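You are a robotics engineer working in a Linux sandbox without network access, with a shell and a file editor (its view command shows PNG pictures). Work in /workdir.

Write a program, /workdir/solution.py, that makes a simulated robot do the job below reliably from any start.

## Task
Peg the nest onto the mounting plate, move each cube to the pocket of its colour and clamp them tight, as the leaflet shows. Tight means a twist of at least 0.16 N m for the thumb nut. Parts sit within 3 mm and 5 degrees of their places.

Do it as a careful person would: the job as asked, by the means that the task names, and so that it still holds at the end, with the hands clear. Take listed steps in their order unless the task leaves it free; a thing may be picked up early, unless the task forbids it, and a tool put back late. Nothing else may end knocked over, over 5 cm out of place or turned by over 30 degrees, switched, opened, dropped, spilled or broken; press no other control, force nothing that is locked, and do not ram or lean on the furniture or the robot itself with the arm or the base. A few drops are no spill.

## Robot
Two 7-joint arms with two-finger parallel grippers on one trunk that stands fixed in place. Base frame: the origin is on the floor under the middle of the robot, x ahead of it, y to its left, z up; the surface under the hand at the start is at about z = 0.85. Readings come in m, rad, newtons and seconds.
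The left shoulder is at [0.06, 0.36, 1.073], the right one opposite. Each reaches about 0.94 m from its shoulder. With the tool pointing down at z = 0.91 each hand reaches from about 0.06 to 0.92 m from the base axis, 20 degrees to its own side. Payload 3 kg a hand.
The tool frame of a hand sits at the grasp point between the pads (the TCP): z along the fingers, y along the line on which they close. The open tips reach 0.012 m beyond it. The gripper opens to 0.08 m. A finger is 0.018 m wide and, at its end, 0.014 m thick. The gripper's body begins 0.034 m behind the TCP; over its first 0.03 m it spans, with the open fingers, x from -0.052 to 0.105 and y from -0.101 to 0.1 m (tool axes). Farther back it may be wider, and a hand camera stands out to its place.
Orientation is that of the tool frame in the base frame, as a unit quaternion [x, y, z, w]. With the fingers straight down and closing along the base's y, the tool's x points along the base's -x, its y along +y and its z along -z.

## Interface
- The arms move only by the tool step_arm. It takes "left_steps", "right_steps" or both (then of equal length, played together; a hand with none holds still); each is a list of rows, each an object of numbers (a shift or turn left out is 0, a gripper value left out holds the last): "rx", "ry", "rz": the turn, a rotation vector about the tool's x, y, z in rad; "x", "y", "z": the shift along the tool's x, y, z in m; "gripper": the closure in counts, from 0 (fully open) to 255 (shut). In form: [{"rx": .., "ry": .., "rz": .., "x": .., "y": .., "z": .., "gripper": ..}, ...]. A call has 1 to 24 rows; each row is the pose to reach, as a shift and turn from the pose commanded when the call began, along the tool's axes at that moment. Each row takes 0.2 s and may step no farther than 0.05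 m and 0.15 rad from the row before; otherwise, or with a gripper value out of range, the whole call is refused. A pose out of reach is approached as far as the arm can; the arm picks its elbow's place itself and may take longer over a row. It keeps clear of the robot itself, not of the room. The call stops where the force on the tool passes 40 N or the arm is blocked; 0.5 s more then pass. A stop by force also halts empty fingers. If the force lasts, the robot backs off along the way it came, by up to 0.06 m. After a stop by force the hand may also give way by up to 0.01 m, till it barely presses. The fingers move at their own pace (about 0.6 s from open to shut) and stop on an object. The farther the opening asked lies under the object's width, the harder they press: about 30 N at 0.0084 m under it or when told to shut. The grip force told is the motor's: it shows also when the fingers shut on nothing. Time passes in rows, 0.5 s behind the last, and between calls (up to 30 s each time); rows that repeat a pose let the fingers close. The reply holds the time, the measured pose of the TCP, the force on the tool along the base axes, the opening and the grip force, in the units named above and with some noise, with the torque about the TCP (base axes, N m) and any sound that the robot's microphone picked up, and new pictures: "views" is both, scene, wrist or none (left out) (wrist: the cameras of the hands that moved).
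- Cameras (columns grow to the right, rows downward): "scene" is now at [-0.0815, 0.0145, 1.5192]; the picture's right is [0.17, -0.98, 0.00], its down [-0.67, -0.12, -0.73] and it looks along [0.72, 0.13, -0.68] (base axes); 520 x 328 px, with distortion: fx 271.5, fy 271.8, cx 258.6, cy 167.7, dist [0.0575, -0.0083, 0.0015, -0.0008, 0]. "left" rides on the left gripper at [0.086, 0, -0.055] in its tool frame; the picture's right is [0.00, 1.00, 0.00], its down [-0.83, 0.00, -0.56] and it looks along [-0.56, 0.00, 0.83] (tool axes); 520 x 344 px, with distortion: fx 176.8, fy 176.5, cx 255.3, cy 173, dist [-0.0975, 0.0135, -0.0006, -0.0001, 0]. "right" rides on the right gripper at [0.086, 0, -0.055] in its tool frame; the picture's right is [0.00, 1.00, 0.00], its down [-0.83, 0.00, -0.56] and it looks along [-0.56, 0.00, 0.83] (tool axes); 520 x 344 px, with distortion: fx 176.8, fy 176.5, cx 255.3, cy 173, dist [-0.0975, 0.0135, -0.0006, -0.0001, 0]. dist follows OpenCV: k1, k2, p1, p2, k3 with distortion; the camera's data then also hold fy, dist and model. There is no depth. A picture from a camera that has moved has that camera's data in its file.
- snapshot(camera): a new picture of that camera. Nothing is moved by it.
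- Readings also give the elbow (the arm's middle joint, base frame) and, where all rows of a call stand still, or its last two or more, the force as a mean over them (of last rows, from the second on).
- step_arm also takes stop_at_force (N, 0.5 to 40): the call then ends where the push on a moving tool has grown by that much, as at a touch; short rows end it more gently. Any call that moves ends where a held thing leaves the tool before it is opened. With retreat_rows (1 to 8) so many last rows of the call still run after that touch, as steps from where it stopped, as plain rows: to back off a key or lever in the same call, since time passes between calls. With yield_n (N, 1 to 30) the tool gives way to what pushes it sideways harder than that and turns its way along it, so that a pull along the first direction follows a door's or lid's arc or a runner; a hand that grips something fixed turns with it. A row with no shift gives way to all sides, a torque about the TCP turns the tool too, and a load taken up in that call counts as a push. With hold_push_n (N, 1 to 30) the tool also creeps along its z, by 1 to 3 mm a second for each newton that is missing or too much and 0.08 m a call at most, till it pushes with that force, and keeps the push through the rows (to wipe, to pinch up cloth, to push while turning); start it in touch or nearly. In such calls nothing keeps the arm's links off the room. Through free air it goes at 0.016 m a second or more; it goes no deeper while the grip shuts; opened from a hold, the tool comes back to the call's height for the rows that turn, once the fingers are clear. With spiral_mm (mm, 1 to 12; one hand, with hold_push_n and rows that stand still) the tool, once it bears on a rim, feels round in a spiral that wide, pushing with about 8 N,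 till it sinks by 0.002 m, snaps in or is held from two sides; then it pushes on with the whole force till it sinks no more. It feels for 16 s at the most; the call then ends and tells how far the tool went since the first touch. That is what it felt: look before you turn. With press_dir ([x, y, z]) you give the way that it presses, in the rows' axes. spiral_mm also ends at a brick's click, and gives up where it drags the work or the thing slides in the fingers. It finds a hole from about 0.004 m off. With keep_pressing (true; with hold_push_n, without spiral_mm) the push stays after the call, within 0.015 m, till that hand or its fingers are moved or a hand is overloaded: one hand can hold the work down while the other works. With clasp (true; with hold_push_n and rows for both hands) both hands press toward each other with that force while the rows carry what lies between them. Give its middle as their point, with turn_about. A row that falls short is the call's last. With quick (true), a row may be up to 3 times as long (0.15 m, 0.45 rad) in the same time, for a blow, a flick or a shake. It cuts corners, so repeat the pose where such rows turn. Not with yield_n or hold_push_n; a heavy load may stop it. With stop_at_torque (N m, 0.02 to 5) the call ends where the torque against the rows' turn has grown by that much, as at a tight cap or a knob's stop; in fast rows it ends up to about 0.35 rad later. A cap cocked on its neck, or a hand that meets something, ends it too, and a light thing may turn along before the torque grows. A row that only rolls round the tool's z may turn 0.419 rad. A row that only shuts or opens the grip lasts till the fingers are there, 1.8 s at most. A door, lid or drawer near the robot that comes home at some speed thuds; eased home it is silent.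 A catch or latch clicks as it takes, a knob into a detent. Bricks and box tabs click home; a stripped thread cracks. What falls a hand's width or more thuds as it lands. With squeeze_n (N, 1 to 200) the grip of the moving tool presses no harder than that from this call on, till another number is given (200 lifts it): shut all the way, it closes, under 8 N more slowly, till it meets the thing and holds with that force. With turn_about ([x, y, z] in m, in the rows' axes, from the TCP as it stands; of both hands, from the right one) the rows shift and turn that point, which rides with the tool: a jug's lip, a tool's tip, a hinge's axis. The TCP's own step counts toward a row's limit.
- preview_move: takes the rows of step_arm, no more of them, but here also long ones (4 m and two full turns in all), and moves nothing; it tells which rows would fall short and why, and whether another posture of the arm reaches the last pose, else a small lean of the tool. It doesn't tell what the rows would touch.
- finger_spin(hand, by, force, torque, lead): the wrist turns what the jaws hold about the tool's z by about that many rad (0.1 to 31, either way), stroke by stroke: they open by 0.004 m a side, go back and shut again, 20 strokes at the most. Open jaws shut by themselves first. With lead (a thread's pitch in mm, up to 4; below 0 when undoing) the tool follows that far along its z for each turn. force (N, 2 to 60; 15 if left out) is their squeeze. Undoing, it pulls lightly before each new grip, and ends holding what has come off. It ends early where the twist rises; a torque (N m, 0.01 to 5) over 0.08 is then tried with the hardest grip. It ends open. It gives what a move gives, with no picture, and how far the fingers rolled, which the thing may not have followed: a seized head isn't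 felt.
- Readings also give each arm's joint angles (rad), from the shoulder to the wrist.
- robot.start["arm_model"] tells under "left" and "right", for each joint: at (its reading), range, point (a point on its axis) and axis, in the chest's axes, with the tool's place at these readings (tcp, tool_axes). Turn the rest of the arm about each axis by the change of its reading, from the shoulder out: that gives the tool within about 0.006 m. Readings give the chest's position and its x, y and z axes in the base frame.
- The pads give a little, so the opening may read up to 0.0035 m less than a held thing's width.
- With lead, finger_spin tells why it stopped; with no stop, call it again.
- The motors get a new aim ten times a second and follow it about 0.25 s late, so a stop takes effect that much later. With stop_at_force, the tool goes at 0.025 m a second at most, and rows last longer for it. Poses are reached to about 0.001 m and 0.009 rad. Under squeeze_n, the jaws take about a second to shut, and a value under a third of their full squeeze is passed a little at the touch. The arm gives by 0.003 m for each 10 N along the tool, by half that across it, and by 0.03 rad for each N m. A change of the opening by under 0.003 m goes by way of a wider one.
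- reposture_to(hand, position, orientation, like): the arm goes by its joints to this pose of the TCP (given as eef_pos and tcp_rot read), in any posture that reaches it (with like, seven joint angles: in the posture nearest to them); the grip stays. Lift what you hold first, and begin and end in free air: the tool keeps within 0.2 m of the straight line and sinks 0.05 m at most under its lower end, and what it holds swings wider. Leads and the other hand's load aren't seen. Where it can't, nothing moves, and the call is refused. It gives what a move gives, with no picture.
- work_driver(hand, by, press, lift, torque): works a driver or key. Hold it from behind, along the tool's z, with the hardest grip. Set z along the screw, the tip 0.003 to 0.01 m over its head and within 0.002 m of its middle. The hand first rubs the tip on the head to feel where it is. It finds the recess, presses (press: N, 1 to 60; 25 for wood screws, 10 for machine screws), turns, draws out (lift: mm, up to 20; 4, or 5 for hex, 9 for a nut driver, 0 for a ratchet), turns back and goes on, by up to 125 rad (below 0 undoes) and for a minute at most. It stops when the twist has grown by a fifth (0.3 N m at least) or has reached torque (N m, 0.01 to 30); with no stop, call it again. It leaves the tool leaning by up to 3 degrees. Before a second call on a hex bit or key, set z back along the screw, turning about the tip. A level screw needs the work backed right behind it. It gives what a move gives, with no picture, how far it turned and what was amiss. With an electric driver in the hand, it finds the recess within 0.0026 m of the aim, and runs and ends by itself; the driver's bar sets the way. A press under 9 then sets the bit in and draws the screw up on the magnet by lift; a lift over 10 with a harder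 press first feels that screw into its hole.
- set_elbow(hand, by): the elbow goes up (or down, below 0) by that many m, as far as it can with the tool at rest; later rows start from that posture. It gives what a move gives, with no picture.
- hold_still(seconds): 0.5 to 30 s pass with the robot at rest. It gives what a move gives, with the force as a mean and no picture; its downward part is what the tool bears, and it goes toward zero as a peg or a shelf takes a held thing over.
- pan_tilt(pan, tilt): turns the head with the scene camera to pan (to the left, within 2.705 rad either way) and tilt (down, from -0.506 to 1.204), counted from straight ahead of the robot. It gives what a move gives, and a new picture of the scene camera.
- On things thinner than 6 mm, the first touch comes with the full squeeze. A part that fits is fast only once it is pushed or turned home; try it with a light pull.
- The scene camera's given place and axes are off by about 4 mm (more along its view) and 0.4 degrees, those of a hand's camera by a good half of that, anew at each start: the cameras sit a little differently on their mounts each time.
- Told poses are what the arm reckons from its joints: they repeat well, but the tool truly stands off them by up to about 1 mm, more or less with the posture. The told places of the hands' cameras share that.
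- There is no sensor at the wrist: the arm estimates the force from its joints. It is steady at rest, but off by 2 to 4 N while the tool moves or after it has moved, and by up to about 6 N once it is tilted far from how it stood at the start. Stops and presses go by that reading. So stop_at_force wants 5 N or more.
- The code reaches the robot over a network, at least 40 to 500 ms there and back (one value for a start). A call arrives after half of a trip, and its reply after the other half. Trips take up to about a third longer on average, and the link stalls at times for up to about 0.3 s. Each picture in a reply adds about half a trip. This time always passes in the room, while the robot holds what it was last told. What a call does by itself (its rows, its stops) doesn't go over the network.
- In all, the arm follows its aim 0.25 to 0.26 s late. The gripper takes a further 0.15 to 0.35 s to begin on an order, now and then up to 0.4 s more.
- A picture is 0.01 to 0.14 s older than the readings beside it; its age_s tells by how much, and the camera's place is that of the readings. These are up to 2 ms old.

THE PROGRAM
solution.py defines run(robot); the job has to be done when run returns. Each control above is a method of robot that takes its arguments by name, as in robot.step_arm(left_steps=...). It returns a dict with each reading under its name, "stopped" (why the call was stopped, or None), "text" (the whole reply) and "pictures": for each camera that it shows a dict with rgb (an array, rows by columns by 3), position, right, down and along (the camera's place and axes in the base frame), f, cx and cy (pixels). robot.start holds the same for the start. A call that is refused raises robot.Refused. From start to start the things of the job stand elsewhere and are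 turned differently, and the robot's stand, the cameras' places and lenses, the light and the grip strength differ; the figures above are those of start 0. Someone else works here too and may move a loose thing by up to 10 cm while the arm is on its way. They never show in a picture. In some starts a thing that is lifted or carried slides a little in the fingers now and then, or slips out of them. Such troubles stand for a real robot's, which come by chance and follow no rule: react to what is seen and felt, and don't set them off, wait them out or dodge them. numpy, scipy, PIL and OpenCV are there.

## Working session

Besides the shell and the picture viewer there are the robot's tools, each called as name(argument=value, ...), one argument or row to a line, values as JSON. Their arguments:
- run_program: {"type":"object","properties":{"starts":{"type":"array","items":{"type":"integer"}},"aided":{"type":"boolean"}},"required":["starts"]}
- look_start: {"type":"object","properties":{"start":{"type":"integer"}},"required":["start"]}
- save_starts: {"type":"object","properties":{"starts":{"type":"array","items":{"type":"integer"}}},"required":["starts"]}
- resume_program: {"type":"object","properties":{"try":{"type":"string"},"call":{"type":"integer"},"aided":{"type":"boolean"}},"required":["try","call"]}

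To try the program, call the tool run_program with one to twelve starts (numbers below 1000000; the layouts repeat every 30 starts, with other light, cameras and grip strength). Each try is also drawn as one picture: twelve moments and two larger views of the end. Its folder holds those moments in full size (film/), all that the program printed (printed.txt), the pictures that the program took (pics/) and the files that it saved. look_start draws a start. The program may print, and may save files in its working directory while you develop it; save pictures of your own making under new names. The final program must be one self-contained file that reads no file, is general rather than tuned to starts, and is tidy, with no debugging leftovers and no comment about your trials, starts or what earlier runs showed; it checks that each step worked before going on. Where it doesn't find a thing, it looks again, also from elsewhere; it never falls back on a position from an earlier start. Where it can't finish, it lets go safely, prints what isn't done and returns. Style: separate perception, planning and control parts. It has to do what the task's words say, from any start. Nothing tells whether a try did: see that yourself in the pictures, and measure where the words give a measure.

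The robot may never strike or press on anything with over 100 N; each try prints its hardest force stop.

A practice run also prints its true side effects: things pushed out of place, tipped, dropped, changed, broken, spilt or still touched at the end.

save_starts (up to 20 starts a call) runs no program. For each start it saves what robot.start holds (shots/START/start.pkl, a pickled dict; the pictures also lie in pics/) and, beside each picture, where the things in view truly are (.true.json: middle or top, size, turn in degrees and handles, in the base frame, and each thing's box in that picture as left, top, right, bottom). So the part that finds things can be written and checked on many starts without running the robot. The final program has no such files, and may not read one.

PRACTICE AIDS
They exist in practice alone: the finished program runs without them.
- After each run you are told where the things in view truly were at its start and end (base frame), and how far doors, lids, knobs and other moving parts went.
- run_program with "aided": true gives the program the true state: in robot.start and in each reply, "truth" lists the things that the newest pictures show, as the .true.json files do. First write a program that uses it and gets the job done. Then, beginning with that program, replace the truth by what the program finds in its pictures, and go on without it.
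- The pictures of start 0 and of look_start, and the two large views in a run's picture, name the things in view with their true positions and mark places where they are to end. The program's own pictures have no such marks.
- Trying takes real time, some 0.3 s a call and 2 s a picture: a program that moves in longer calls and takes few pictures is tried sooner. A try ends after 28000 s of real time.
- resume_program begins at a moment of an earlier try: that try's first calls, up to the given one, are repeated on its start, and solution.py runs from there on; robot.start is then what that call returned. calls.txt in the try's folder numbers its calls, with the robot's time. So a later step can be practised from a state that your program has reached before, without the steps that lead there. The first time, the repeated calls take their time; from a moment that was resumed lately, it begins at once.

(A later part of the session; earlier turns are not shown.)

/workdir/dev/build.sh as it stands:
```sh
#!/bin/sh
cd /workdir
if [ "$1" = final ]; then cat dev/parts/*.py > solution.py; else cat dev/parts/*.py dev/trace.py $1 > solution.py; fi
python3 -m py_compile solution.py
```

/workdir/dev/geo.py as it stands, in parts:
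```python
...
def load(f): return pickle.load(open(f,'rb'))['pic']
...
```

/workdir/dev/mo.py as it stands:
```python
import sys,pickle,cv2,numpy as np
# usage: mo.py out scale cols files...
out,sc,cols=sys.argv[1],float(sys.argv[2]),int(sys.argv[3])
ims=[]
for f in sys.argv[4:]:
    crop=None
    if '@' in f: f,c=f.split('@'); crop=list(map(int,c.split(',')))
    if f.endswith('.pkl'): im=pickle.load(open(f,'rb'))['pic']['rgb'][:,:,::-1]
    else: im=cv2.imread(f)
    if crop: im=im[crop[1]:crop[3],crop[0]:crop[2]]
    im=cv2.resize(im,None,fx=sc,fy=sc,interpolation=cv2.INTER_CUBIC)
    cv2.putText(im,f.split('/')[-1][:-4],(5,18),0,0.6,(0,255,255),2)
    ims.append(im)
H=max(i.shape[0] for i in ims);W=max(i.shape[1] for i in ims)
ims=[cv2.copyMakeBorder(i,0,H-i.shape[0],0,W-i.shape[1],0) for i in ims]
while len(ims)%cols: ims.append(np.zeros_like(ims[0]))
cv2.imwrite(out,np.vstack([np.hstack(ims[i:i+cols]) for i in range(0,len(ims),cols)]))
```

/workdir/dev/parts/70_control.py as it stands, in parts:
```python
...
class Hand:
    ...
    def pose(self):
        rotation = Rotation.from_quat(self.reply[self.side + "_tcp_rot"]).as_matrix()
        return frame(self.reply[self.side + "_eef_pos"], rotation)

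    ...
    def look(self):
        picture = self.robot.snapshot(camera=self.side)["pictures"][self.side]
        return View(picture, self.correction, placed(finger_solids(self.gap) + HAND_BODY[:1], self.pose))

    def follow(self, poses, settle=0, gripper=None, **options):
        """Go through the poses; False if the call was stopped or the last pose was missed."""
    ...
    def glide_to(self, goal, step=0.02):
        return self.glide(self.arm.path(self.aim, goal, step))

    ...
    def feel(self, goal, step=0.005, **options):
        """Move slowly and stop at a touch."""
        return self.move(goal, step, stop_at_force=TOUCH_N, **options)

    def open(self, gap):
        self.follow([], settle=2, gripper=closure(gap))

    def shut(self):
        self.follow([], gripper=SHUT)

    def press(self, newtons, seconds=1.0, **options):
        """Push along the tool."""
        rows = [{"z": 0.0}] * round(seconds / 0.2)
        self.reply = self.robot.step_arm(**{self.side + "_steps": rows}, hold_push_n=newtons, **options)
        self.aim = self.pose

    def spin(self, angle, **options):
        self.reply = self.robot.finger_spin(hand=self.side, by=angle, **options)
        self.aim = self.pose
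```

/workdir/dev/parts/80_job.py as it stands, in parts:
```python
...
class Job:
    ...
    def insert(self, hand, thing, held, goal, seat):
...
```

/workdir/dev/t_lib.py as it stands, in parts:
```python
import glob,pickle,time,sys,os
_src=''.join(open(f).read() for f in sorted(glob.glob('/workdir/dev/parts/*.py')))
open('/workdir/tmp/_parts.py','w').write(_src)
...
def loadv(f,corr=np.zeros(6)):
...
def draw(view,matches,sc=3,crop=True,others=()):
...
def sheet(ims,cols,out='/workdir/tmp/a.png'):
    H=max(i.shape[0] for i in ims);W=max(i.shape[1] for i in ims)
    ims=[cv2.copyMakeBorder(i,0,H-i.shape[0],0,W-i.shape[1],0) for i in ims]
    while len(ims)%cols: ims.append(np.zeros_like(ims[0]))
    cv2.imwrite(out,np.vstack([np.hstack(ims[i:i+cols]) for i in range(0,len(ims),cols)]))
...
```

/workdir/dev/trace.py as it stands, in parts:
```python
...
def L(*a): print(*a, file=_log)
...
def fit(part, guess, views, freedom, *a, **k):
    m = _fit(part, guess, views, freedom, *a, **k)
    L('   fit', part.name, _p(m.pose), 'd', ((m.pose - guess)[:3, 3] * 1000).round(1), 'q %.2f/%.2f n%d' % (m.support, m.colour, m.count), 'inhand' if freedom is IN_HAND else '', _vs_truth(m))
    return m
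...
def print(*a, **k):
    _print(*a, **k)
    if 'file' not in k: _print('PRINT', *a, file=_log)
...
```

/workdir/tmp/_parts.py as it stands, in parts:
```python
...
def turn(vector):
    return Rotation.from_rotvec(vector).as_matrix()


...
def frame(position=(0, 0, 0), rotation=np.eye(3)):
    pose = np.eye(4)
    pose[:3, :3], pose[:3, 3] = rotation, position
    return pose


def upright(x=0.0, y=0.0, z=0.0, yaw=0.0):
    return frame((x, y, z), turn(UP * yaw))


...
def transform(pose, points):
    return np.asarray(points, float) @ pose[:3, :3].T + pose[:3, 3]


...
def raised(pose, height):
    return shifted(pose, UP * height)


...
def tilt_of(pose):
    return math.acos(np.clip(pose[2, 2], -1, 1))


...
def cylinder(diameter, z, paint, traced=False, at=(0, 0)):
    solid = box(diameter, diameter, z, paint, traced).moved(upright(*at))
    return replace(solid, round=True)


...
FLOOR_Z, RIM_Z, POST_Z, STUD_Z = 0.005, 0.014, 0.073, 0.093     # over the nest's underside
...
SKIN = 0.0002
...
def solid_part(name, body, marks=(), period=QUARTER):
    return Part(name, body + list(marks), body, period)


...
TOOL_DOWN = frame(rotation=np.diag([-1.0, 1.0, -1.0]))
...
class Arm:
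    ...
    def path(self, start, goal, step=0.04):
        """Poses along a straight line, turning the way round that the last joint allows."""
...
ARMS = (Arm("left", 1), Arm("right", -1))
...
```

resume_program(
  try="011_start18",
  call=103,
  aided=true,
)

```text
start 18: the program ran to its end; ended at 338 s after 30 calls; force stops 0; side effects: none; picture: runs/012_start18/film.png
truly, at the start (base frame, m): cube nest middle [0.599, 0.174, 0.906], turned -140.0 degrees; blue cube middle [0.746, -0.389, 0.875], turned -24.0 degrees; white cube middle [0.6, -0.386, 0.875], turned -125.0 degrees; red cube middle [0.521, -0.314, 0.875], turned 88.0 degrees; blue cube middle [0.724, -0.145, 0.875], turned -107.0 degrees; cross clamp middle [0.675, 0.365, 0.864], turned -48.0 degrees; thumb nut middle [0.527, 0.35, 0.858], turned -1.0 degrees; nest kit tray middle [0.66, 0.31, 0.857], turned -90.0 degrees; feeder power switch middle [0.97, 0.359, 0.964], turned to -12.0 degrees (shut -12.0, open 12.0); cube fixture leaflet middle [0.92, 0.09, 0.983], turned -90.0 degrees
truly, at the end (base frame, m): cube nest middle [0.615, -0.001, 0.907], turned -90.0 degrees; blue cube middle [0.58, 0.035, 0.896], turned 0.0 degrees; white cube middle [0.579, -0.035, 0.896], turned -90.0 degrees; red cube middle [0.65, -0.036, 0.896], turned 90.0 degrees; blue cube middle [0.65, 0.034, 0.896], turned -90.0 degrees; cross clamp middle [0.615, -0.001, 0.931], turned -46.0 degrees; thumb nut middle [0.615, -0.001, 0.954], turned -28.0 degrees; cube fixture leaflet middle [0.92, 0.09, 0.983], turned -90.0 degrees; nest kit tray middle [0.66, 0.31, 0.857], turned -90.0 degrees
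truly, parts that move: feeder power switch turns from -12 (shut) to 12 (open) degrees: -12 at the start, -12 to -12 on the way, -12 at the end; hopper lid turns from 0 (shut) to 110 (open) degrees: -0 at the start, -0 to -0 on the way, -0 at the end
```

```bash
cd /workdir && cut -c1-420 runs/012_start18/log.txt | sed -n '/^#12 /,$p'; ls runs/012_start18/*.pkl;  cd runs/012_start18; python3 ../../dev/mo.py ../../tmp/a.png 3 3 $(for f in 002 004 012 017 019 021 023 026 028 ; do [ -f $f.pkl ] && echo $f.pkl@170,110,340,290; done)
```

```text
#12 step_arm {'left_steps': "4 rows, last {'x': -0.0017, 'y': -0.0003, 'rx': -0.0001, 'ry': -0.0002, 'rz': 0.1363} g77"}
      t266.2 [0.5191 0.333  0.9038] F [-0.1, 1.9, -0.8] T [-0.08, 0.09, -0.18] gap 0.0554 0.1 
         off [ 0.3 -0.2 -0.6] [0.35 0.09 0.08]
#13 snapshot {'camera': 'left'}
#14 step_arm {'left_steps': "14 rows, last {'x': 0.0174, 'y': 0.0184, 'z': -0.0006, 'rx': 0.0004, 'ry': -0.0069, 'rz': -1.4985} g77"}
      t270.0 [0.5432 0.3407 0.9046] F [-0.9, 0.4, -0.5] T [0.04, -0.19, -0.06] gap 0.0554 0.3 
         off [-0.   0.   0.2] [-0.28 -0.16 -0.14]
#15 snapshot {'camera': 'left'}
#16 step_arm {'left_steps': "5 rows, last {'x': 0.0187, 'z': 0.0085, 'rx': -0.0029, 'ry': 0.0049, 'rz': -0.0239}"}
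      t272.0 [0.5273 0.3499 0.8962] F [0.7, 0.8, -0.9] T [0.1, 0.06, -0.26] gap 0.0554 0.0 
         off [ 0.3 -0.1  0.2] [ 0.08 -0.14 -0.06]
#17 step_arm {'left_steps': "10 rows, last {'z': 0.03}", 'stop_at_force': 8.0}
      t274.6 [0.5277 0.3499 0.8664] F [-1.0, -0.6, -0.2] T [0.14, -0.01, 0.02] gap 0.0554 0.0 
         off [ 0.7 -0.1  0.4] [ 0.08 -0.14 -0.06]
#18 snapshot {'camera': 'left'}
#19 step_arm {'left_steps': "1 rows, last {'gripper': 255} g255"}
      t276.7 [0.5277 0.3499 0.8664] F [-0.9, -0.6, -0.2] T [0.14, 0.0, 0.0] gap 0.0269 25.7 
         off [ 0.7 -0.1  0.4] [ 0.08 -0.14 -0.06]
#20 snapshot {'camera': 'left'}
#21 step_arm {'left_steps': "18 rows, last {'x': -0.2451, 'y': -0.2661, 'z': -0.1378, 'rz': 0.6}"}
      t281.3 [ 0.6156 -0.0008  1.0027] F [-2.6, 0.4, -0.9] T [0.12, -0.19, 0.01] gap 0.0269 25.7 
         off [ 1.1  0.2 -1.1] [ 0.14 -0.22  0.35]
#22 snapshot {'camera': 'left'}
#23 step_arm {'left_steps': "5 rows, last {'x': 0.0003, 'y': -0.0012, 'z': 0.0249, 'rx': 0.0045, 'ry': -0.0004, 'rz': 0.0061}"}
      t283.3 [ 0.6147 -0.0016  0.9782] F [-1.9, -0.5, -0.6] T [0.11, 0.12, 0.06] gap 0.0269 25.9 
         off [ 0.2 -0.6  0.4] [ 0.02  0.26 -0.06]
#24 snapshot {'camera': 'left'}
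#25 step_arm {'left_steps': "13 rows, last {'x': 0.0006, 'y': 0.0001, 'z': 0.0124, 'rx': -0.0038, 'ry': -0.0024, 'rz': -0.0011}", 'stop_at_force': 8.0}
      t287.0 [ 0.6145 -0.0013  0.9656] F [-0.2, -2.1, 1.0] T [-0.03, 0.14, -0.06] gap 0.0269 26.2 
         off [ 0.  -0.3 -0.2] [-0.   -0.   -0.16]
#26 snapshot {'camera': 'left'}
#27 finger_spin {'hand': 'left', 'by': 6.3, 'lead': 1.25}
      t306.9 [ 0.6151 -0.0022  0.9652] F [-1.8, -1.2, 0.2] T [0.26, -0.06, -0.05] gap 0.0425 0.0 fingers rolled: 6.301 | strokes: 3
#28 snapshot {'camera': 'left'}
#29 finger_spin {'hand': 'left', 'by': 6.3, 'lead': 1.25}
      t337.6 [ 0.6152 -0.0026  0.9635] F [-0.6, -0.5, -1.5] T [0.19, 0.06, 0.0] gap 0.0415 0.0 fingers rolled: 6.283 | strokes: 3
#30 snapshot {'camera': 'left'}
runs/012_start18/002.pkl
runs/012_start18/004.pkl
runs/012_start18/007.pkl
runs/012_start18/010.pkl
runs/012_start18/013.pkl
runs/012_start18/015.pkl
runs/012_start18/018.pkl
runs/012_start18/020.pkl
runs/012_start18/022.pkl
runs/012_start18/024.pkl
runs/012_start18/026.pkl
runs/012_start18/028.pkl
runs/012_start18/030.pkl
```

```bash
cd /workdir/runs/012_start18; python3 ../../dev/mo.py ../../tmp/a.png 3 3 $(for f in 002 004 013 020 022 024 026 028 030 ; do echo $f.pkl@170,110,340,290; done); python3 - <<'E'
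import pickle
for f in ('020','022','024','026','028','030'):
    d=pickle.load(open(f+'.pkl','rb'))
    print(f,d['last']['left_eef_pos'],[ (t['centre'],t['tilt'],t['yaw'],t['foot_top_z']) for t in d['truth'] if 'nut' in t['name'] or 'clamp' in t['name']])
E
```

```text
020 [0.5277, 0.3499, 0.8664] [([0.615, 0.0, 0.931], 0, -46.0, [0.921, 0.941]), ([0.527, 0.35, 0.858], 1, -1.0, [0.85, 0.866])]
022 [0.6156, -0.0008, 1.0027] [([0.615, 0.0, 0.931], 0, -46.0, [0.921, 0.941]), ([0.615, -0.001, 0.994], 1, -34.0, [0.986, 1.002])]
024 [0.6147, -0.0016, 0.9782] [([0.615, 0.0, 0.931], 0, -46.0, [0.921, 0.941]), ([0.615, -0.001, 0.97], 1, -35.0, [0.962, 0.978])]
026 [0.6145, -0.0013, 0.9656] [([0.614, 0.0, 0.931], 0, -46.0, [0.921, 0.941]), ([0.614, -0.001, 0.957], 0, -34.0, [0.949, 0.965])]
028 [0.6151, -0.0022, 0.9652] [([0.614, -0.001, 0.931], 0, -46.0, [0.921, 0.941]), ([0.614, -0.001, 0.956], 0, -29.0, [0.948, 0.964])]
030 [0.6152, -0.0026, 0.9635] [([0.615, -0.001, 0.931], 0, -46.0, [0.921, 0.941]), ([0.615, -0.001, 0.954], 0, -28.0, [0.946, 0.962])]
```

View /workdir/tmp/a.png

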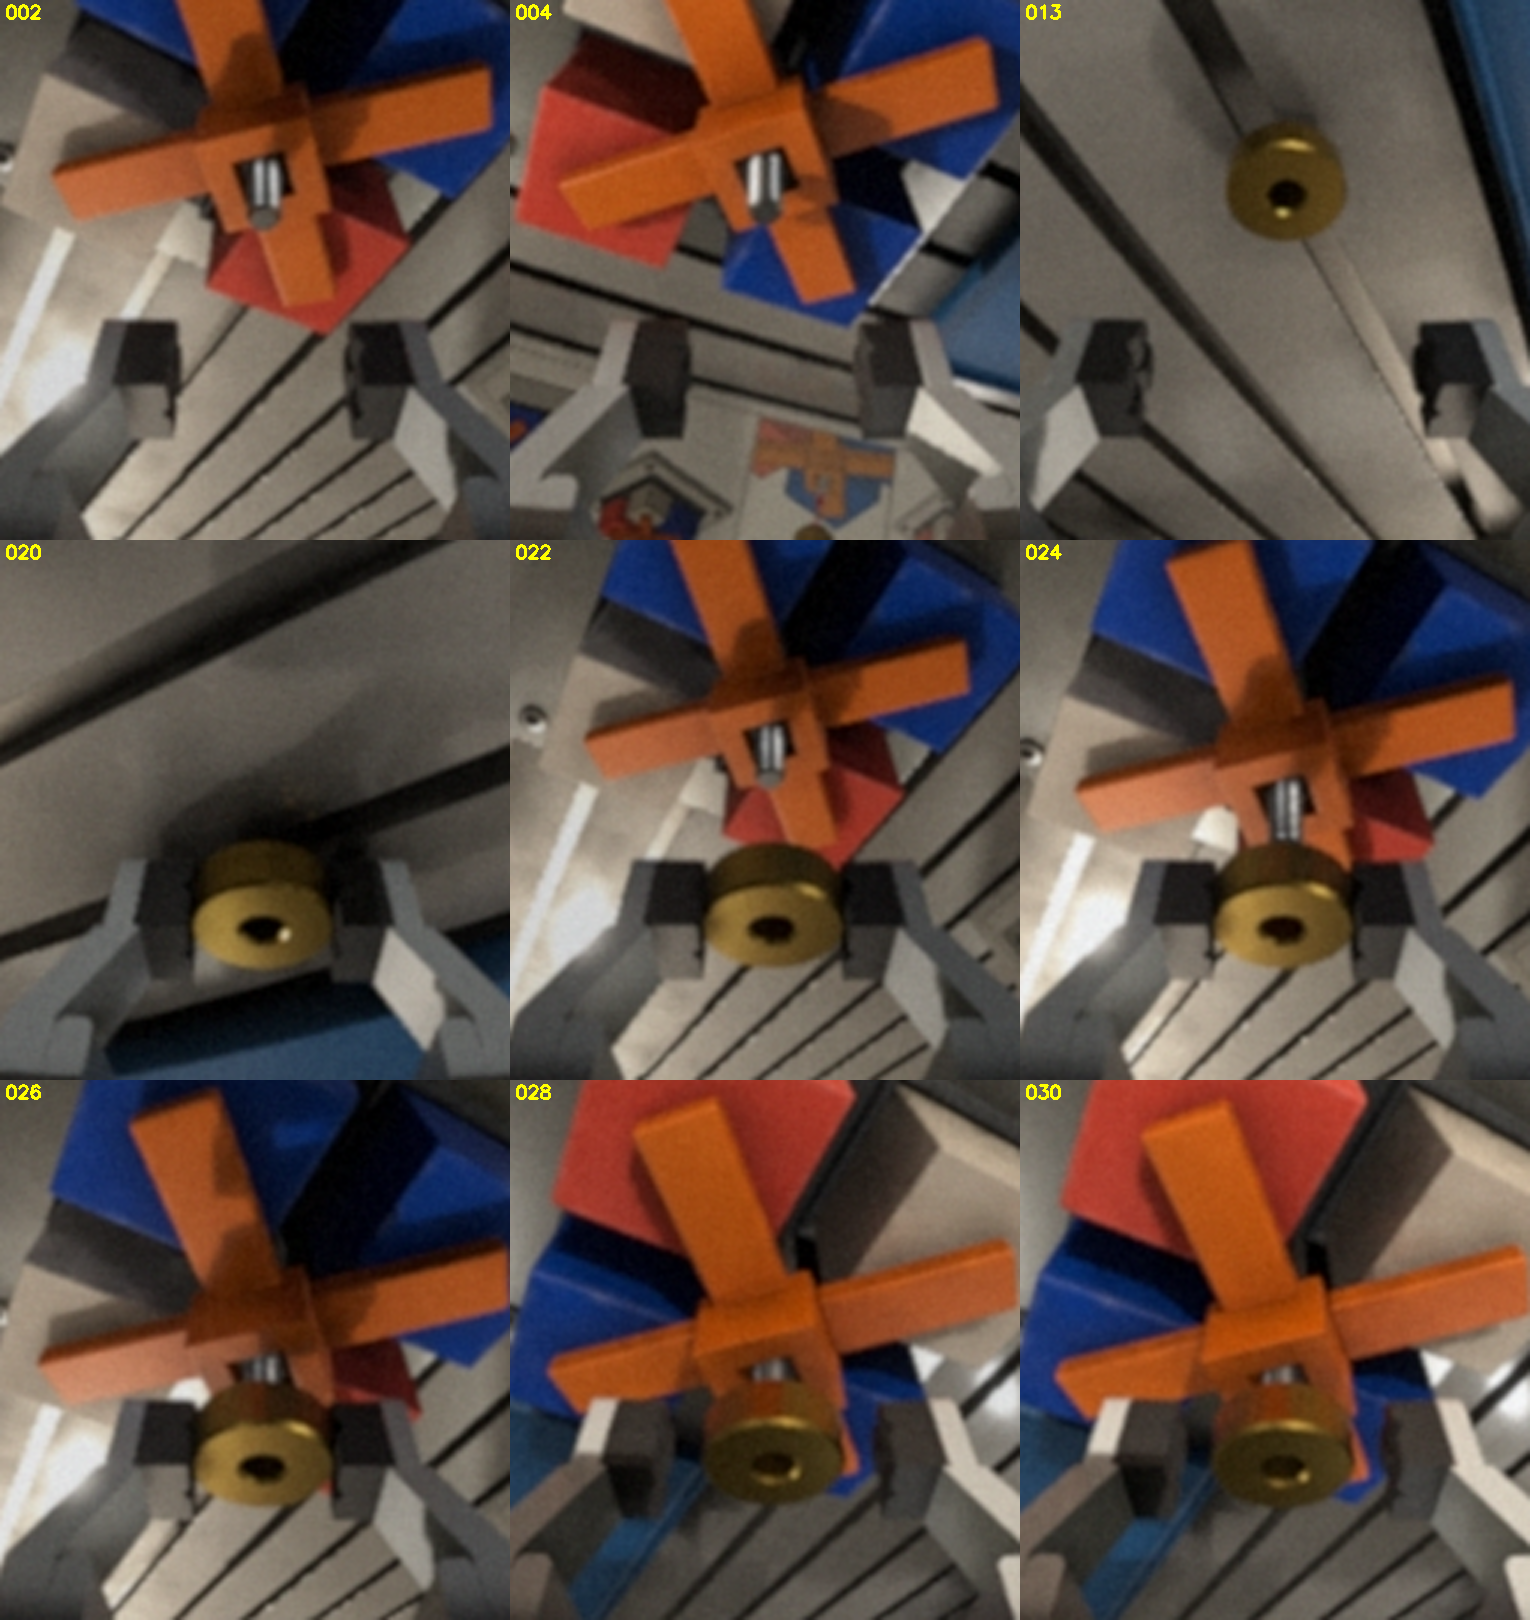

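```bash
cd /workdir && tail -6 runs/012_start18/calls.txt; cat > dev/x1.py <<'E'

def _x(robot):
    j = Job(robot); s = j.scene; h = j.hands[ARMS[0]]
    for k in range(3):
        h.spin(31, lead=1.25, torque=0.25); L(h.reply['text']); L({a:b for a,b in h.reply.items() if a not in ('text','pictures','truth') and not a.startswith(('left','right'))}); h.look()
        if h.reply['fingers rolled'] < 29: break
    h.shut()
    L(h.reply['text'])
    h.follow([h.aim @ upright(yaw=0.02*k) for k in range(1,16)], stop_at_torque=0.25); h.follow([], settle=3); h.look()
    h.open(0.04); h.look()
_run = _x
E
dev/build.sh dev/x1.py
```

```text
128 287.0 s step_arm
129 287.2 s snapshot
130 306.9 s finger_spin
131 307.1 s snapshot
132 337.6 s finger_spin
133 337.8 s snapshot
```

resume_program(
  try="012_start18",
  call=133,
  aided=true,
)

```text
start 18: the program ran to its end; ended at 411 s after 8 calls; force stops 0; side effects: none; picture: runs/013_start18/film.png
truly, at the start (base frame, m): cube nest middle [0.599, 0.174, 0.906], turned -140.0 degrees; blue cube middle [0.746, -0.389, 0.875], turned -24.0 degrees; white cube middle [0.6, -0.386, 0.875], turned -125.0 degrees; red cube middle [0.521, -0.314, 0.875], turned 88.0 degrees; blue cube middle [0.724, -0.145, 0.875], turned -107.0 degrees; cross clamp middle [0.675, 0.365, 0.864], turned -48.0 degrees; thumb nut middle [0.527, 0.35, 0.858], turned -1.0 degrees; nest kit tray middle [0.66, 0.31, 0.857], turned -90.0 degrees; feeder power switch middle [0.97, 0.359, 0.964], turned to -12.0 degrees (shut -12.0, open 12.0); cube fixture leaflet middle [0.92, 0.09, 0.983], turned -90.0 degrees
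truly, at the end (base frame, m): cube nest middle [0.615, -0.001, 0.907], turned -90.0 degrees; blue cube middle [0.58, 0.035, 0.896], turned -1.0 degrees; white cube middle [0.579, -0.035, 0.896], turned -90.0 degrees; red cube middle [0.65, -0.036, 0.896], turned 90.0 degrees; blue cube middle [0.65, 0.034, 0.896], turned -90.0 degrees; cross clamp middle [0.614, -0.001, 0.931], turned -46.0 degrees; thumb nut middle [0.615, -0.001, 0.951], turned 134.0 degrees; cube fixture leaflet middle [0.92, 0.09, 0.983], turned -90.0 degrees; nest kit tray middle [0.66, 0.31, 0.857], turned -90.0 degrees
truly, parts that move: feeder power switch turns from -12 (shut) to 12 (open) degrees: -12 at the start, -12 to -12 on the way, -12 at the end
```

```bash
cd /workdir && cut -c1-520 runs/013_start18/log.txt | grep -v '^right\|^chest\|^head\|^left_\|^left j'
```

```text
#1 finger_spin {'hand': 'left', 'by': 31, 'lead': 1.25, 'torque': 0.25}
      t402.3 [ 0.6148 -0.0017  0.9604] F [-1.2, -0.6, -1.9] T [0.17, -0.12, -0.12] gap 0.0415 0.0 fingers rolled: 15.708 | strokes: 6
time_s: 402.3
fingers rolled: 15.708
strokes: 6
{'stopped': None, 'time_s': 402.3, 'chest position': [-0.0001, 0.0, 1.0731], 'chest axes': [[1.0, 0.0, 0.0], [0.0, 1.0, 0.0], [0.0, 0.0, 1.0]], 'head pan, tilt': [0.065, 0.766], 'fingers rolled': 15.708, 'strokes': 6}
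#2 snapshot {'camera': 'left'}
#3 step_arm {'left_steps': "1 rows, last {'gripper': 255} g255"}
      t403.7 [ 0.6148 -0.0017  0.9604] F [-1.2, -0.4, -1.9] T [0.14, -0.14, -0.13] gap 0.0262 26.8 
         off [0. 0. 0.] [0. 0. 0.]
time_s: 403.7
#4 step_arm {'left_steps': "15 rows, last {'rz': 0.3}", 'stop_at_torque': 0.25}
      t407.4 [ 0.6148 -0.0017  0.9604] F [-0.4, -0.8, -2.5] T [0.23, -0.05, -0.14] gap 0.0262 26.2 
         off [0. 0. 0.] [-0.01 -0.04  0.21]
#5 step_arm {'left_steps': '4 rows, last {}'}
      t409.0 [ 0.6148 -0.0017  0.9604] F [-0.5, -0.1, -2.6] T [0.22, -0.05, -0.12] gap 0.0262 25.7 
         off [0. 0. 0.] [-0.01 -0.04  0.21]
#6 snapshot {'camera': 'left'}
#7 step_arm {'left_steps': '3 rows, last {} g128'}
      t411.0 [ 0.6148 -0.0017  0.9604] F [-0.5, -0.8, -2.6] T [0.24, -0.05, -0.13] gap 0.0405 0.1 
         off [0. 0. 0.] [-0.01 -0.04  0.21]
#8 snapshot {'camera': 'left'}
```

```bash
cd /workdir && cat > dev/x1.py <<'E'

def _x(robot):
    j = Job(robot); s = j.scene; h = j.hands[ARMS[0]]
    for k in range(3):
        h.spin(31, lead=1.25, torque=0.25); L(h.reply['text']); L({a:b for a,b in h.reply.items() if a not in ('text','pictures','truth') and not a.startswith(('left','right'))}); h.look()
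        if h.reply['stopped'] or h.reply['fingers rolled'] < 10: break
    h.shut()
    L(h.reply['text'])
    h.follow([h.aim @ upright(yaw=0.01*k) for k in range(1,20)], stop_at_torque=0.2); h.follow([], settle=3); h.look()
    h.open(0.04); h.look()
_run = _x
E
dev/build.sh dev/x1.py
```

```text
(no output)
```

resume_program(
  try="013_start18",
  call=141,
  aided=true,
)

```text
start 18: the program ran to its end; ended at 471 s after 8 calls; force stops 0; side effects: none; picture: runs/014_start18/film.png
truly, at the start (base frame, m): cube nest middle [0.599, 0.174, 0.906], turned -140.0 degrees; blue cube middle [0.746, -0.389, 0.875], turned -24.0 degrees; white cube middle [0.6, -0.386, 0.875], turned -125.0 degrees; red cube middle [0.521, -0.314, 0.875], turned 88.0 degrees; blue cube middle [0.724, -0.145, 0.875], turned -107.0 degrees; cross clamp middle [0.675, 0.365, 0.864], turned -48.0 degrees; thumb nut middle [0.527, 0.35, 0.858], turned -1.0 degrees; nest kit tray middle [0.66, 0.31, 0.857], turned -90.0 degrees; feeder power switch middle [0.97, 0.359, 0.964], turned to -12.0 degrees (shut -12.0, open 12.0); cube fixture leaflet middle [0.92, 0.09, 0.983], turned -90.0 degrees
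truly, at the end (base frame, m): cube nest middle [0.615, -0.001, 0.907], turned -90.0 degrees; blue cube middle [0.58, 0.034, 0.896], turned 0.0 degrees; white cube middle [0.579, -0.036, 0.896], turned -90.0 degrees; red cube middle [0.65, -0.036, 0.896], turned 90.0 degrees; blue cube middle [0.65, 0.033, 0.896], turned -90.0 degrees; cross clamp middle [0.615, -0.001, 0.931], turned -46.0 degrees; thumb nut middle [0.615, -0.001, 0.949], turned -35.0 degrees; cube fixture leaflet middle [0.92, 0.09, 0.983], turned -90.0 degrees; nest kit tray middle [0.66, 0.31, 0.857], turned -90.0 degrees
truly, parts that move: feeder power switch turns from -12 (shut) to 12 (open) degrees: -12 at the start, -12 to -12 on the way, -12 at the end
```

```bash
cd /workdir && cut -c1-720 runs/014_start18/log.txt | grep -v '^right\|^chest\|^head\|^left_\|^left j'
```

```text
#1 finger_spin {'hand': 'left', 'by': 31, 'lead': 1.25, 'torque': 0.25}
      t459.7 [ 0.6146 -0.0019  0.9599] F [-0.4, -0.3, -0.5] T [0.25, 0.19, -0.26] gap 0.0411 0.2 fingers rolled: 8.57 | strokes: 5 | stopped: the twist at the wrist rose to the torque asked for
time_s: 459.7
fingers rolled: 8.57
strokes: 5
stopped: the twist at the wrist rose to the torque asked for
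{'stopped': 'the twist at the wrist rose to the torque asked for', 'time_s': 459.7, 'chest position': [-0.0001, 0.0, 1.0731], 'chest axes': [[1.0, 0.0, 0.0], [0.0, 1.0, 0.0], [0.0, 0.0, 1.0]], 'head pan, tilt': [0.065, 0.766], 'fingers rolled': 8.57, 'strokes': 5}
#2 snapshot {'camera': 'left'}
#3 step_arm {'left_steps': "1 rows, last {'gripper': 255} g255"}
      t461.3 [ 0.6146 -0.0019  0.9599] F [-0.6, -0.3, -0.5] T [0.27, 0.18, -0.26] gap 0.0262 26.8 
         off [0. 0. 0.] [0. 0. 0.]
time_s: 461.3
#4 step_arm {'left_steps': "19 rows, last {'rz': 0.19}", 'stop_at_torque': 0.2}
      t467.4 [ 0.6152 -0.002   0.96  ] F [-1.6, -0.4, -1.2] T [0.27, 0.02, 0.11] gap 0.0272 26.2 
         off [ 0.6 -0.1  0.1] [-0.09  0.11  0.58]
#5 step_arm {'left_steps': '4 rows, last {}'}
      t468.9 [ 0.6152 -0.002   0.96  ] F [-1.6, -0.6, -0.9] T [0.29, 0.02, 0.07] gap 0.0272 25.7 
         off [ 0.6 -0.1  0.1] [-0.09  0.11  0.58]
#6 snapshot {'camera': 'left'}
#7 step_arm {'left_steps': '3 rows, last {} g128'}
      t470.6 [ 0.6152 -0.002   0.9599] F [-0.9, -0.5, -0.8] T [0.24, 0.09, -0.11] gap 0.0401 0.1 
         off [ 0.6 -0.1  0. ] [-0.08  0.11  0.07]
#8 snapshot {'camera': 'left'}
```

```bash
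cd /workdir && python3 - <<'E'
import pickle,glob
for f in sorted(glob.glob('runs/013_start18/*.pkl')+glob.glob('runs/014_start18/*.pkl')):
    d=pickle.load(open(f,'rb'))
    print(f,d['last']['left_eef_pos'],d['last']['left_joint angles'][-1],[ (t['centre'],t['tilt'],t['yaw'],t['foot_top_z']) for t in d['truth'] if 'nut' in t['name']])
E
cat > dev/x1.py <<'E'

def _x(robot):
    j = Job(robot); s = j.scene; h = j.hands[ARMS[0]]
    def yaw():
        h.look(); return [t['yaw'] for t in _truth[0] if 'nut' in t['name']]
    h.shut()
    for k in range(22):
        h.follow([h.aim @ upright(yaw=0.05*i) for i in (1,2)], settle=3)
        L('Q', k, h.reply['left_torque'], h.reply['left_joint angles'][-1], h.gap, yaw() if k%2 else '')
    h.open(0.04); L('Q open', h.reply['left_torque'], yaw())
_run = _x
E
dev/build.sh dev/x1.py
```

```text
runs/013_start18/002.pkl [0.6148, -0.0017, 0.9604] -3.386 [([0.615, -0.001, 0.951], 0, 151.0, [0.943, 0.959])]
runs/013_start18/006.pkl [0.6148, -0.0017, 0.9604] -3.639 [([0.615, -0.001, 0.951], 0, 134.0, [0.943, 0.959])]
runs/013_start18/008.pkl [0.6148, -0.0017, 0.9604] -3.639 [([0.615, -0.001, 0.951], 0, 134.0, [0.943, 0.959])]
runs/014_start18/002.pkl [0.6146, -0.0019, 0.9599] -2.916 [([0.615, -0.001, 0.949], 0, -35.0, [0.941, 0.957])]
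runs/014_start18/006.pkl [0.6152, -0.002, 0.96] -3.086 [([0.615, -0.001, 0.949], 0, -35.0, [0.941, 0.957])]
runs/014_start18/008.pkl [0.6152, -0.002, 0.9599] -3.094 [([0.615, -0.001, 0.949], 0, -35.0, [0.941, 0.957])]
```

resume_program(
  try="014_start18",
  call=143,
  aided=true,
)

```text
start 18: the program ran to its end; ended at 497 s after 36 calls; force stops 0; side effects: none; picture: runs/015_start18/film.png
truly, at the start (base frame, m): cube nest middle [0.599, 0.174, 0.906], turned -140.0 degrees; blue cube middle [0.746, -0.389, 0.875], turned -24.0 degrees; white cube middle [0.6, -0.386, 0.875], turned -125.0 degrees; red cube middle [0.521, -0.314, 0.875], turned 88.0 degrees; blue cube middle [0.724, -0.145, 0.875], turned -107.0 degrees; cross clamp middle [0.675, 0.365, 0.864], turned -48.0 degrees; thumb nut middle [0.527, 0.35, 0.858], turned -1.0 degrees; nest kit tray middle [0.66, 0.31, 0.857], turned -90.0 degrees; feeder power switch middle [0.97, 0.359, 0.964], turned to -12.0 degrees (shut -12.0, open 12.0); cube fixture leaflet middle [0.92, 0.09, 0.983], turned -90.0 degrees
truly, at the end (base frame, m): cube nest middle [0.615, -0.001, 0.907], turned -90.0 degrees; blue cube middle [0.579, 0.033, 0.896], turned 1.0 degrees; white cube middle [0.579, -0.036, 0.896], turned -90.0 degrees; red cube middle [0.65, -0.035, 0.896], turned 91.0 degrees; blue cube middle [0.65, 0.035, 0.896], turned -89.0 degrees; cross clamp middle [0.614, -0.001, 0.931], turned -44.0 degrees; thumb nut middle [0.615, -0.001, 0.949], turned -34.0 degrees; cube fixture leaflet middle [0.92, 0.09, 0.983], turned -90.0 degrees; nest kit tray middle [0.66, 0.31, 0.857], turned -90.0 degrees
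truly, parts that move: feeder power switch turns from -12 (shut) to 12 (open) degrees: -12 at the start, -12 to -12 on the way, -12 at the end
```

```bash
cd /workdir && grep '^Q\|sound\|crack\|stop' runs/015_start18/log.txt | cut -c1-250;  grep 'off' runs/015_start18/log.txt | awk '{print $NF}' | tr '\n' ' '
```

```text
Q 0 [0.17, 0.14, 0.06] -3.0 0.0269 
Q 1 [0.35, 0.14, 0.01] -3.096 0.0272 [-35.0]
Q 2 [0.07, 0.12, -0.01] -3.192 0.0275 
Q 3 [-0.11, 0.02, -0.03] -3.286 0.0272 [-35.0]
Q 4 [-0.14, 0.19, -0.06] -3.382 0.0269 
Q 5 [-0.03, 0.07, 0.01] -3.47 0.0262 [-35.0]
Q 6 [-0.02, -0.02, 0.23] -3.553 0.0265 
Q 7 [0.08, -0.03, 0.16] -3.641 0.0269 [-35.0]
Q 8 [-0.01, -0.02, 0.11] -3.641 0.0272 
Q 9 [-0.12, 0.01, 0.11] -3.648 0.0272 [-35.0]
Q 10 [-0.07, -0.18, -0.11] -3.648 0.0269 
Q 11 [-0.07, -0.18, -0.1] -3.648 0.0269 [-34.0]
Q 12 [-0.08, -0.19, -0.09] -3.648 0.0269 
Q 13 [-0.09, -0.18, -0.09] -3.648 0.0269 [-34.0]
Q 14 [-0.08, -0.18, -0.09] -3.648 0.0269 
Q 15 [-0.08, -0.2, -0.09] -3.648 0.0269 [-34.0]
Q 16 [-0.07, -0.18, -0.1] -3.648 0.0269 
Q 17 [-0.08, -0.18, -0.1] -3.648 0.0269 [-34.0]
Q 18 [-0.08, -0.16, -0.1] -3.648 0.0269 
Q 19 [-0.08, -0.15, -0.1] -3.648 0.0269 [-34.0]
Q 20 [-0.08, -0.14, -0.1] -3.648 0.0269 
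Q 21 [-0.08, -0.14, -0.1] -3.648 0.0269 [-34.0]
Q open [0.0, -0.1, -0.02] [-34.0]
0.] 0.51] 0.32] 0.06] -0.16] -0.19] 0.17] 0.65] 0.28] 0.09] -0.18] -0.22] 5.51] 11.08] 16.81] 22.54] 28.27] ] 39.73] 45.46] 51.19] 56.92] 62.65] 63.22] 
```

```bash
cd /workdir && cat > tmp/nut.py <<'E'
import sys; sys.path.insert(0,'/workdir/dev')
from t_lib import *
corr=np.array([-0.0007, 0.0014, -0.0072, -0.0071, -0.0015, -0.0015])
V=[loadv(f'runs/012_start18/{n}.pkl',corr) for n in ('010','013','015','018','020','022')]
def mk(d,top,zb,hole):
    return solid_part('nut',[cylinder(top,(0.0155,0.016),'gold'),cylinder(d,(zb,0.0155),'gold',True),cylinder(0.014,(0,zb),'gold')],[cylinder(hole,(0.016,0.016+SKIN),'dark',True)])
def mk(d,zt,zb,hole):
    return solid_part('nut',[cylinder(d,(zb,zt),'gold',True),cylinder(0.014,(0,zb),'gold')],[cylinder(hole,(zt,zt+SKIN),'dark',True)])
g=upright(0.527,0.35,0.85)
for d,zt,zb,hole in [(0.028,0.016,0.005,0.009),(0.027,0.016,0.005,0.009),(0.027,0.0157,0.0055,0.009),(0.0268,0.0157,0.006,0.009),(0.0268,0.0157,0.006,0.0082),(0.0266,0.0157,0.0065,0.0086),(0.0266,0.0157,0.0055,0.0086)]:
    P=mk(d,zt,zb,hole); o=[]
    for vs in ([0,1,2],[0,2],[0],[1],[2],[3],[4]):
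        m=fit(P,g,[V[i] for i in vs],(0.02,0.02,0.02,0.3,0.3,0.01),4)
        o.append(f"{(transform(m.pose,[0,0,.01])-transform(g,[0,0,.01]))*1000}t{math.degrees(tilt_of(m.pose)):.0f} q{m.support:.2f}".replace('  ',' '))
    print(d,zt,zb,hole,'\n   ',' '.join(o))
P=mk(0.0268,0.0157,0.006,0.0086)
m=fit(P,g,V[:3],(0.02,0.02,0.02,0.3,0.3,0.01),4)
sheet([draw(v,[m],7,520) for v in V[:5]],3)
E
python3 tmp/nut.py
```

```text
0.028 0.016 0.005 0.009 
    [-0.68 0.69 -1.28]t5 q0.62 [-0.78 0.92 -1.48]t1 q0.67 [ 0.44 2.81 -4.18]t2 q0.85 [-1.76 -3.17 -6.53]t5 q0.86 [ 1.93 -0.84 -5.09]t4 q0.82 [ 2.87 -1.01 -3.07]t2 q0.80 [ 2.48 -0.27 -2.38]t2 q0.87
0.027 0.016 0.005 0.009 
    [-0.68 0.6 -0.75]t4 q0.78 [-0.97 0.7 -0.5 ]t4 q0.81 [-0.85 0.9 -0.82]t1 q0.84 [-0.55 -0.56 -2.07]t3 q0.81 [ 0.07 0.25 -1.89]t3 q0.77 [ 0.08 0.38 -0.75]t1 q0.76 [ 0.61 0.6 -0.9 ]t2 q0.85
0.027 0.0157 0.0055 0.009 
    [-0.63 0.59 -0.65]t4 q0.80 [-1.02 0.71 -0.24]t4 q0.83 [-1.29 0.3  0.36]t2 q0.84 [-0.24 0.13 -0.88]t3 q0.82 [-0.66 0.64 -0.59]t4 q0.77 [-0.73 0.81 -0.11]t2 q0.78 [-1.85 2.01 1.23]t1 q0.87
0.0268 0.0157 0.006 0.009 
    [-0.59 0.59 -0.69]t3 q0.77 [-1.02 0.72 -0.18]t3 q0.81 [-1.84 -0.49 1.65]t2 q0.83 [0.17 1.06 0.43]t2 q0.81 [-1.59 1.1  0.69]t4 q0.81 [-1.88 1.36 0.64]t2 q0.77 [-3.95 3.11 2.83]t2 q0.85
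0.0268 0.0157 0.006 0.0082 
    [-0.61 0.59 -0.76]t3 q0.79 [-0.96 0.7 -0.39]t4 q0.84 [-1.74 -0.42 1.38]t3 q0.89 [-0.06 0.57 -0.51]t3 q0.92 [-1.08 0.88 -0.31]t3 q0.87 [-1.92 1.34 0.64]t2 q0.86 [-3.64 3.  2.59]t2 q0.84
0.0266 0.0157 0.0065 0.0086 
    [-0.65 0.69 -0.51]t3 q0.69 [-1.  0.72 -0.1 ]t3 q0.74 [-2.25 -1.12 2.56]t3 q0.87 [0.33 1.39 0.65]t3 q0.87 [-2.3  1.49 1.65]t4 q0.80 [-2.77 1.79 1.21]t2 q0.79 [-6.16 4.26 4.5 ]t3 q0.83
0.0266 0.0157 0.0055 0.0086 
    [-0.61 0.6 -0.57]t3 q0.78 [-0.99 0.72 -0.14]t3 q0.82 [-1.77 -0.44 1.63]t2 q0.85 [0.09 0.82 0.15]t1 q0.81 [-1.46 1.04 0.55]t4 q0.81 [-1.64 1.3  0.65]t2 q0.80 [-2.3  2.22 1.58]t1 q0.86
```

View /workdir/tmp/a.png

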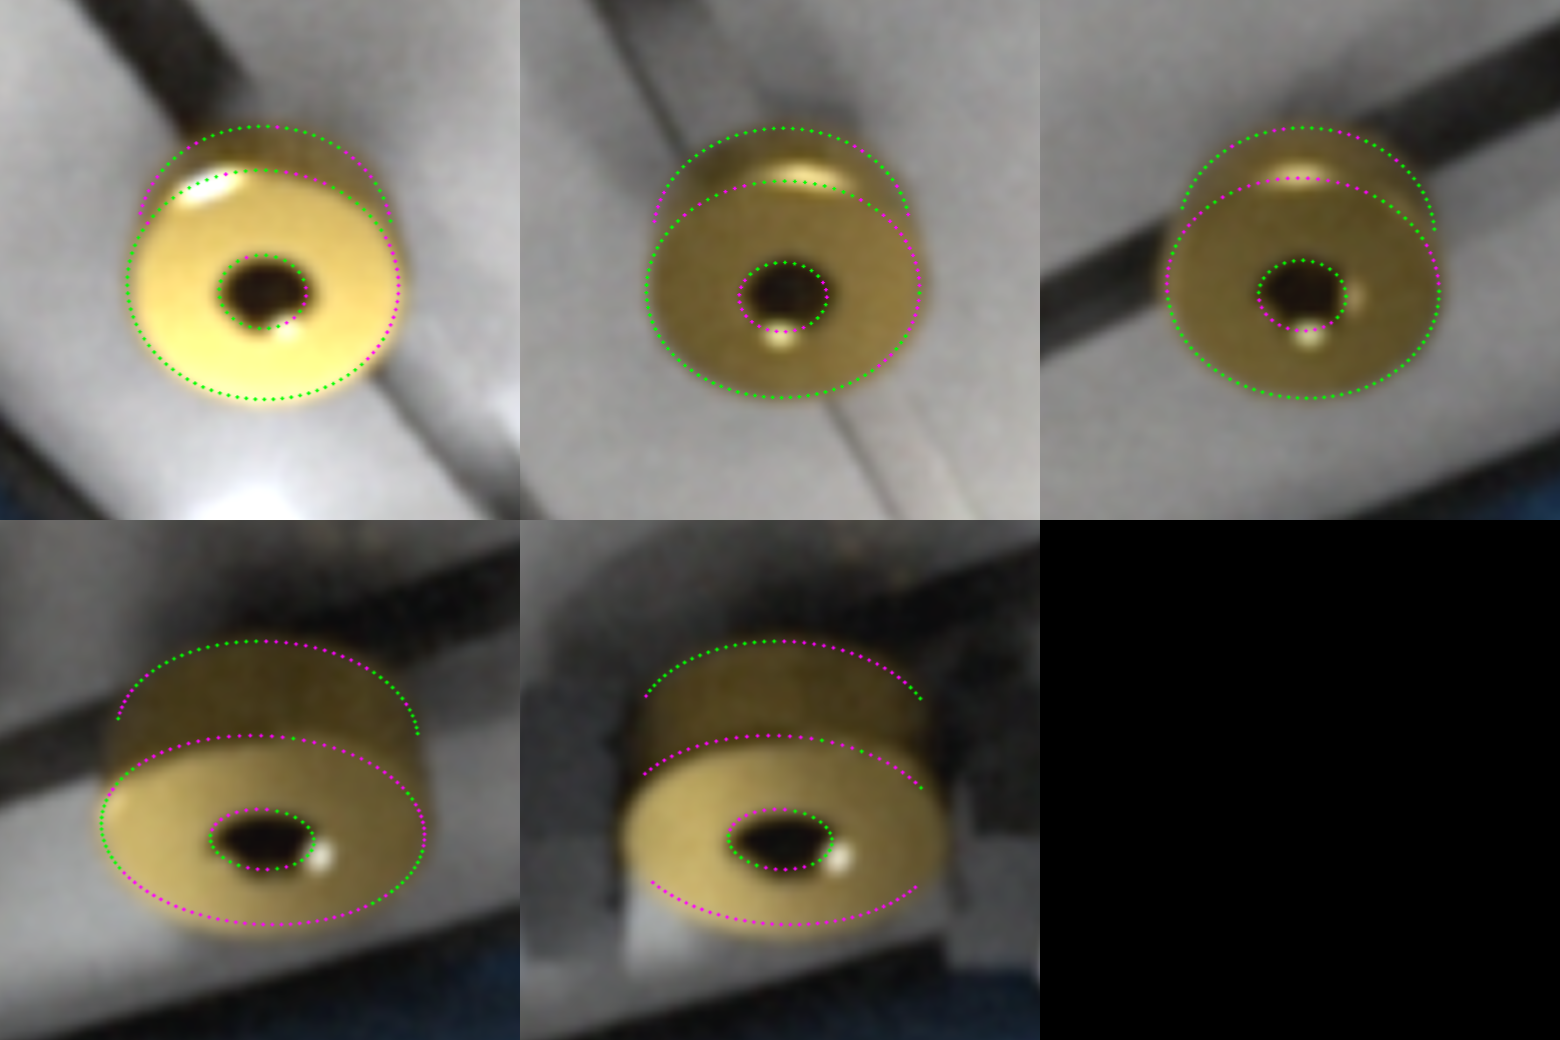

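```bash
cd /workdir && cat > dev/x1.py <<'E'

def _x(robot):
    j = Job(robot); s = j.scene; h = j.hands[ARMS[0]]
    goal = upright(0.6145, -0.0012, 0.8648 + STUD_Z+0.016, -0.6) @ TOOL_DOWN
    def nut():
        h.look(); return [(t['centre'],t['tilt']) for t in _truth[0] if 'nut' in t['name']]
    for off,tilt in ((0,0),(0.001,0),(0.002,0),(0.003,0),(0.0045,0),(0,0.07),(0,0.15)):
        g = goal @ frame((off,0,0.016)) @ frame(rotation=turn((0,tilt,0))) @ frame((0,0,-0.016))
        h.glide_to(raised(g, 0.012)); h.glide_to(raised(g, 0.004))
        h.feel(raised(g, -0.014), 0.0015)
        L('Q', off, tilt, (h.pose[:3,3]-g[:3,3])*1000, h.force)
        if h.pose[2,3]-g[2,3] > -0.006:
            h.press(10, spiral_mm=4); L('Q   spiral', (h.pose[:3,3]-g[:3,3])*1000, h.force, h.reply['stopped'])
        L('Q     ', nut())
        h.feel(raised(h.aim, 0.018), 0.003); L('Q   up', (h.pose[:3,3]-g[:3,3])*1000, h.force, h.reply['stopped'])
        if h.reply['stopped']: break
_run = _x
E
dev/build.sh dev/x1.py
```

```text
(no output)
```

resume_program(
  try="012_start18",
  call=125,
  aided=true,
)

```text
start 18: the program ran to its end; ended at 353 s after 38 calls; force stops 0; side effects: nest nut is still touched; picture: runs/016_start18/film.png
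truly, at the start (base frame, m): cube nest middle [0.599, 0.174, 0.906], turned -140.0 degrees; blue cube middle [0.746, -0.389, 0.875], turned -24.0 degrees; white cube middle [0.6, -0.386, 0.875], turned -125.0 degrees; red cube middle [0.521, -0.314, 0.875], turned 88.0 degrees; blue cube middle [0.724, -0.145, 0.875], turned -107.0 degrees; cross clamp middle [0.675, 0.365, 0.864], turned -48.0 degrees; thumb nut middle [0.527, 0.35, 0.858], turned -1.0 degrees; nest kit tray middle [0.66, 0.31, 0.857], turned -90.0 degrees; feeder power switch middle [0.97, 0.359, 0.964], turned to -12.0 degrees (shut -12.0, open 12.0); cube fixture leaflet middle [0.92, 0.09, 0.983], turned -90.0 degrees
truly, at the end (base frame, m): cube nest middle [0.615, -0.001, 0.907], turned -90.0 degrees; blue cube middle [0.58, 0.034, 0.896], turned 0.0 degrees; white cube middle [0.58, -0.036, 0.896], turned -90.0 degrees; red cube middle [0.651, -0.035, 0.896], turned 90.0 degrees; blue cube middle [0.65, 0.034, 0.896], turned -90.0 degrees; cross clamp middle [0.615, -0.001, 0.931], turned -44.0 degrees; thumb nut middle [0.617, -0.001, 0.975], turned 2.0 degrees; cube fixture leaflet middle [0.92, 0.09, 0.983], turned -90.0 degrees; nest kit tray middle [0.66, 0.31, 0.857], turned -90.0 degrees
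truly, parts that move: feeder power switch turns from -12 (shut) to 12 (open) degrees: -12 at the start, -12 to -12 on the way, -12 at the end
```

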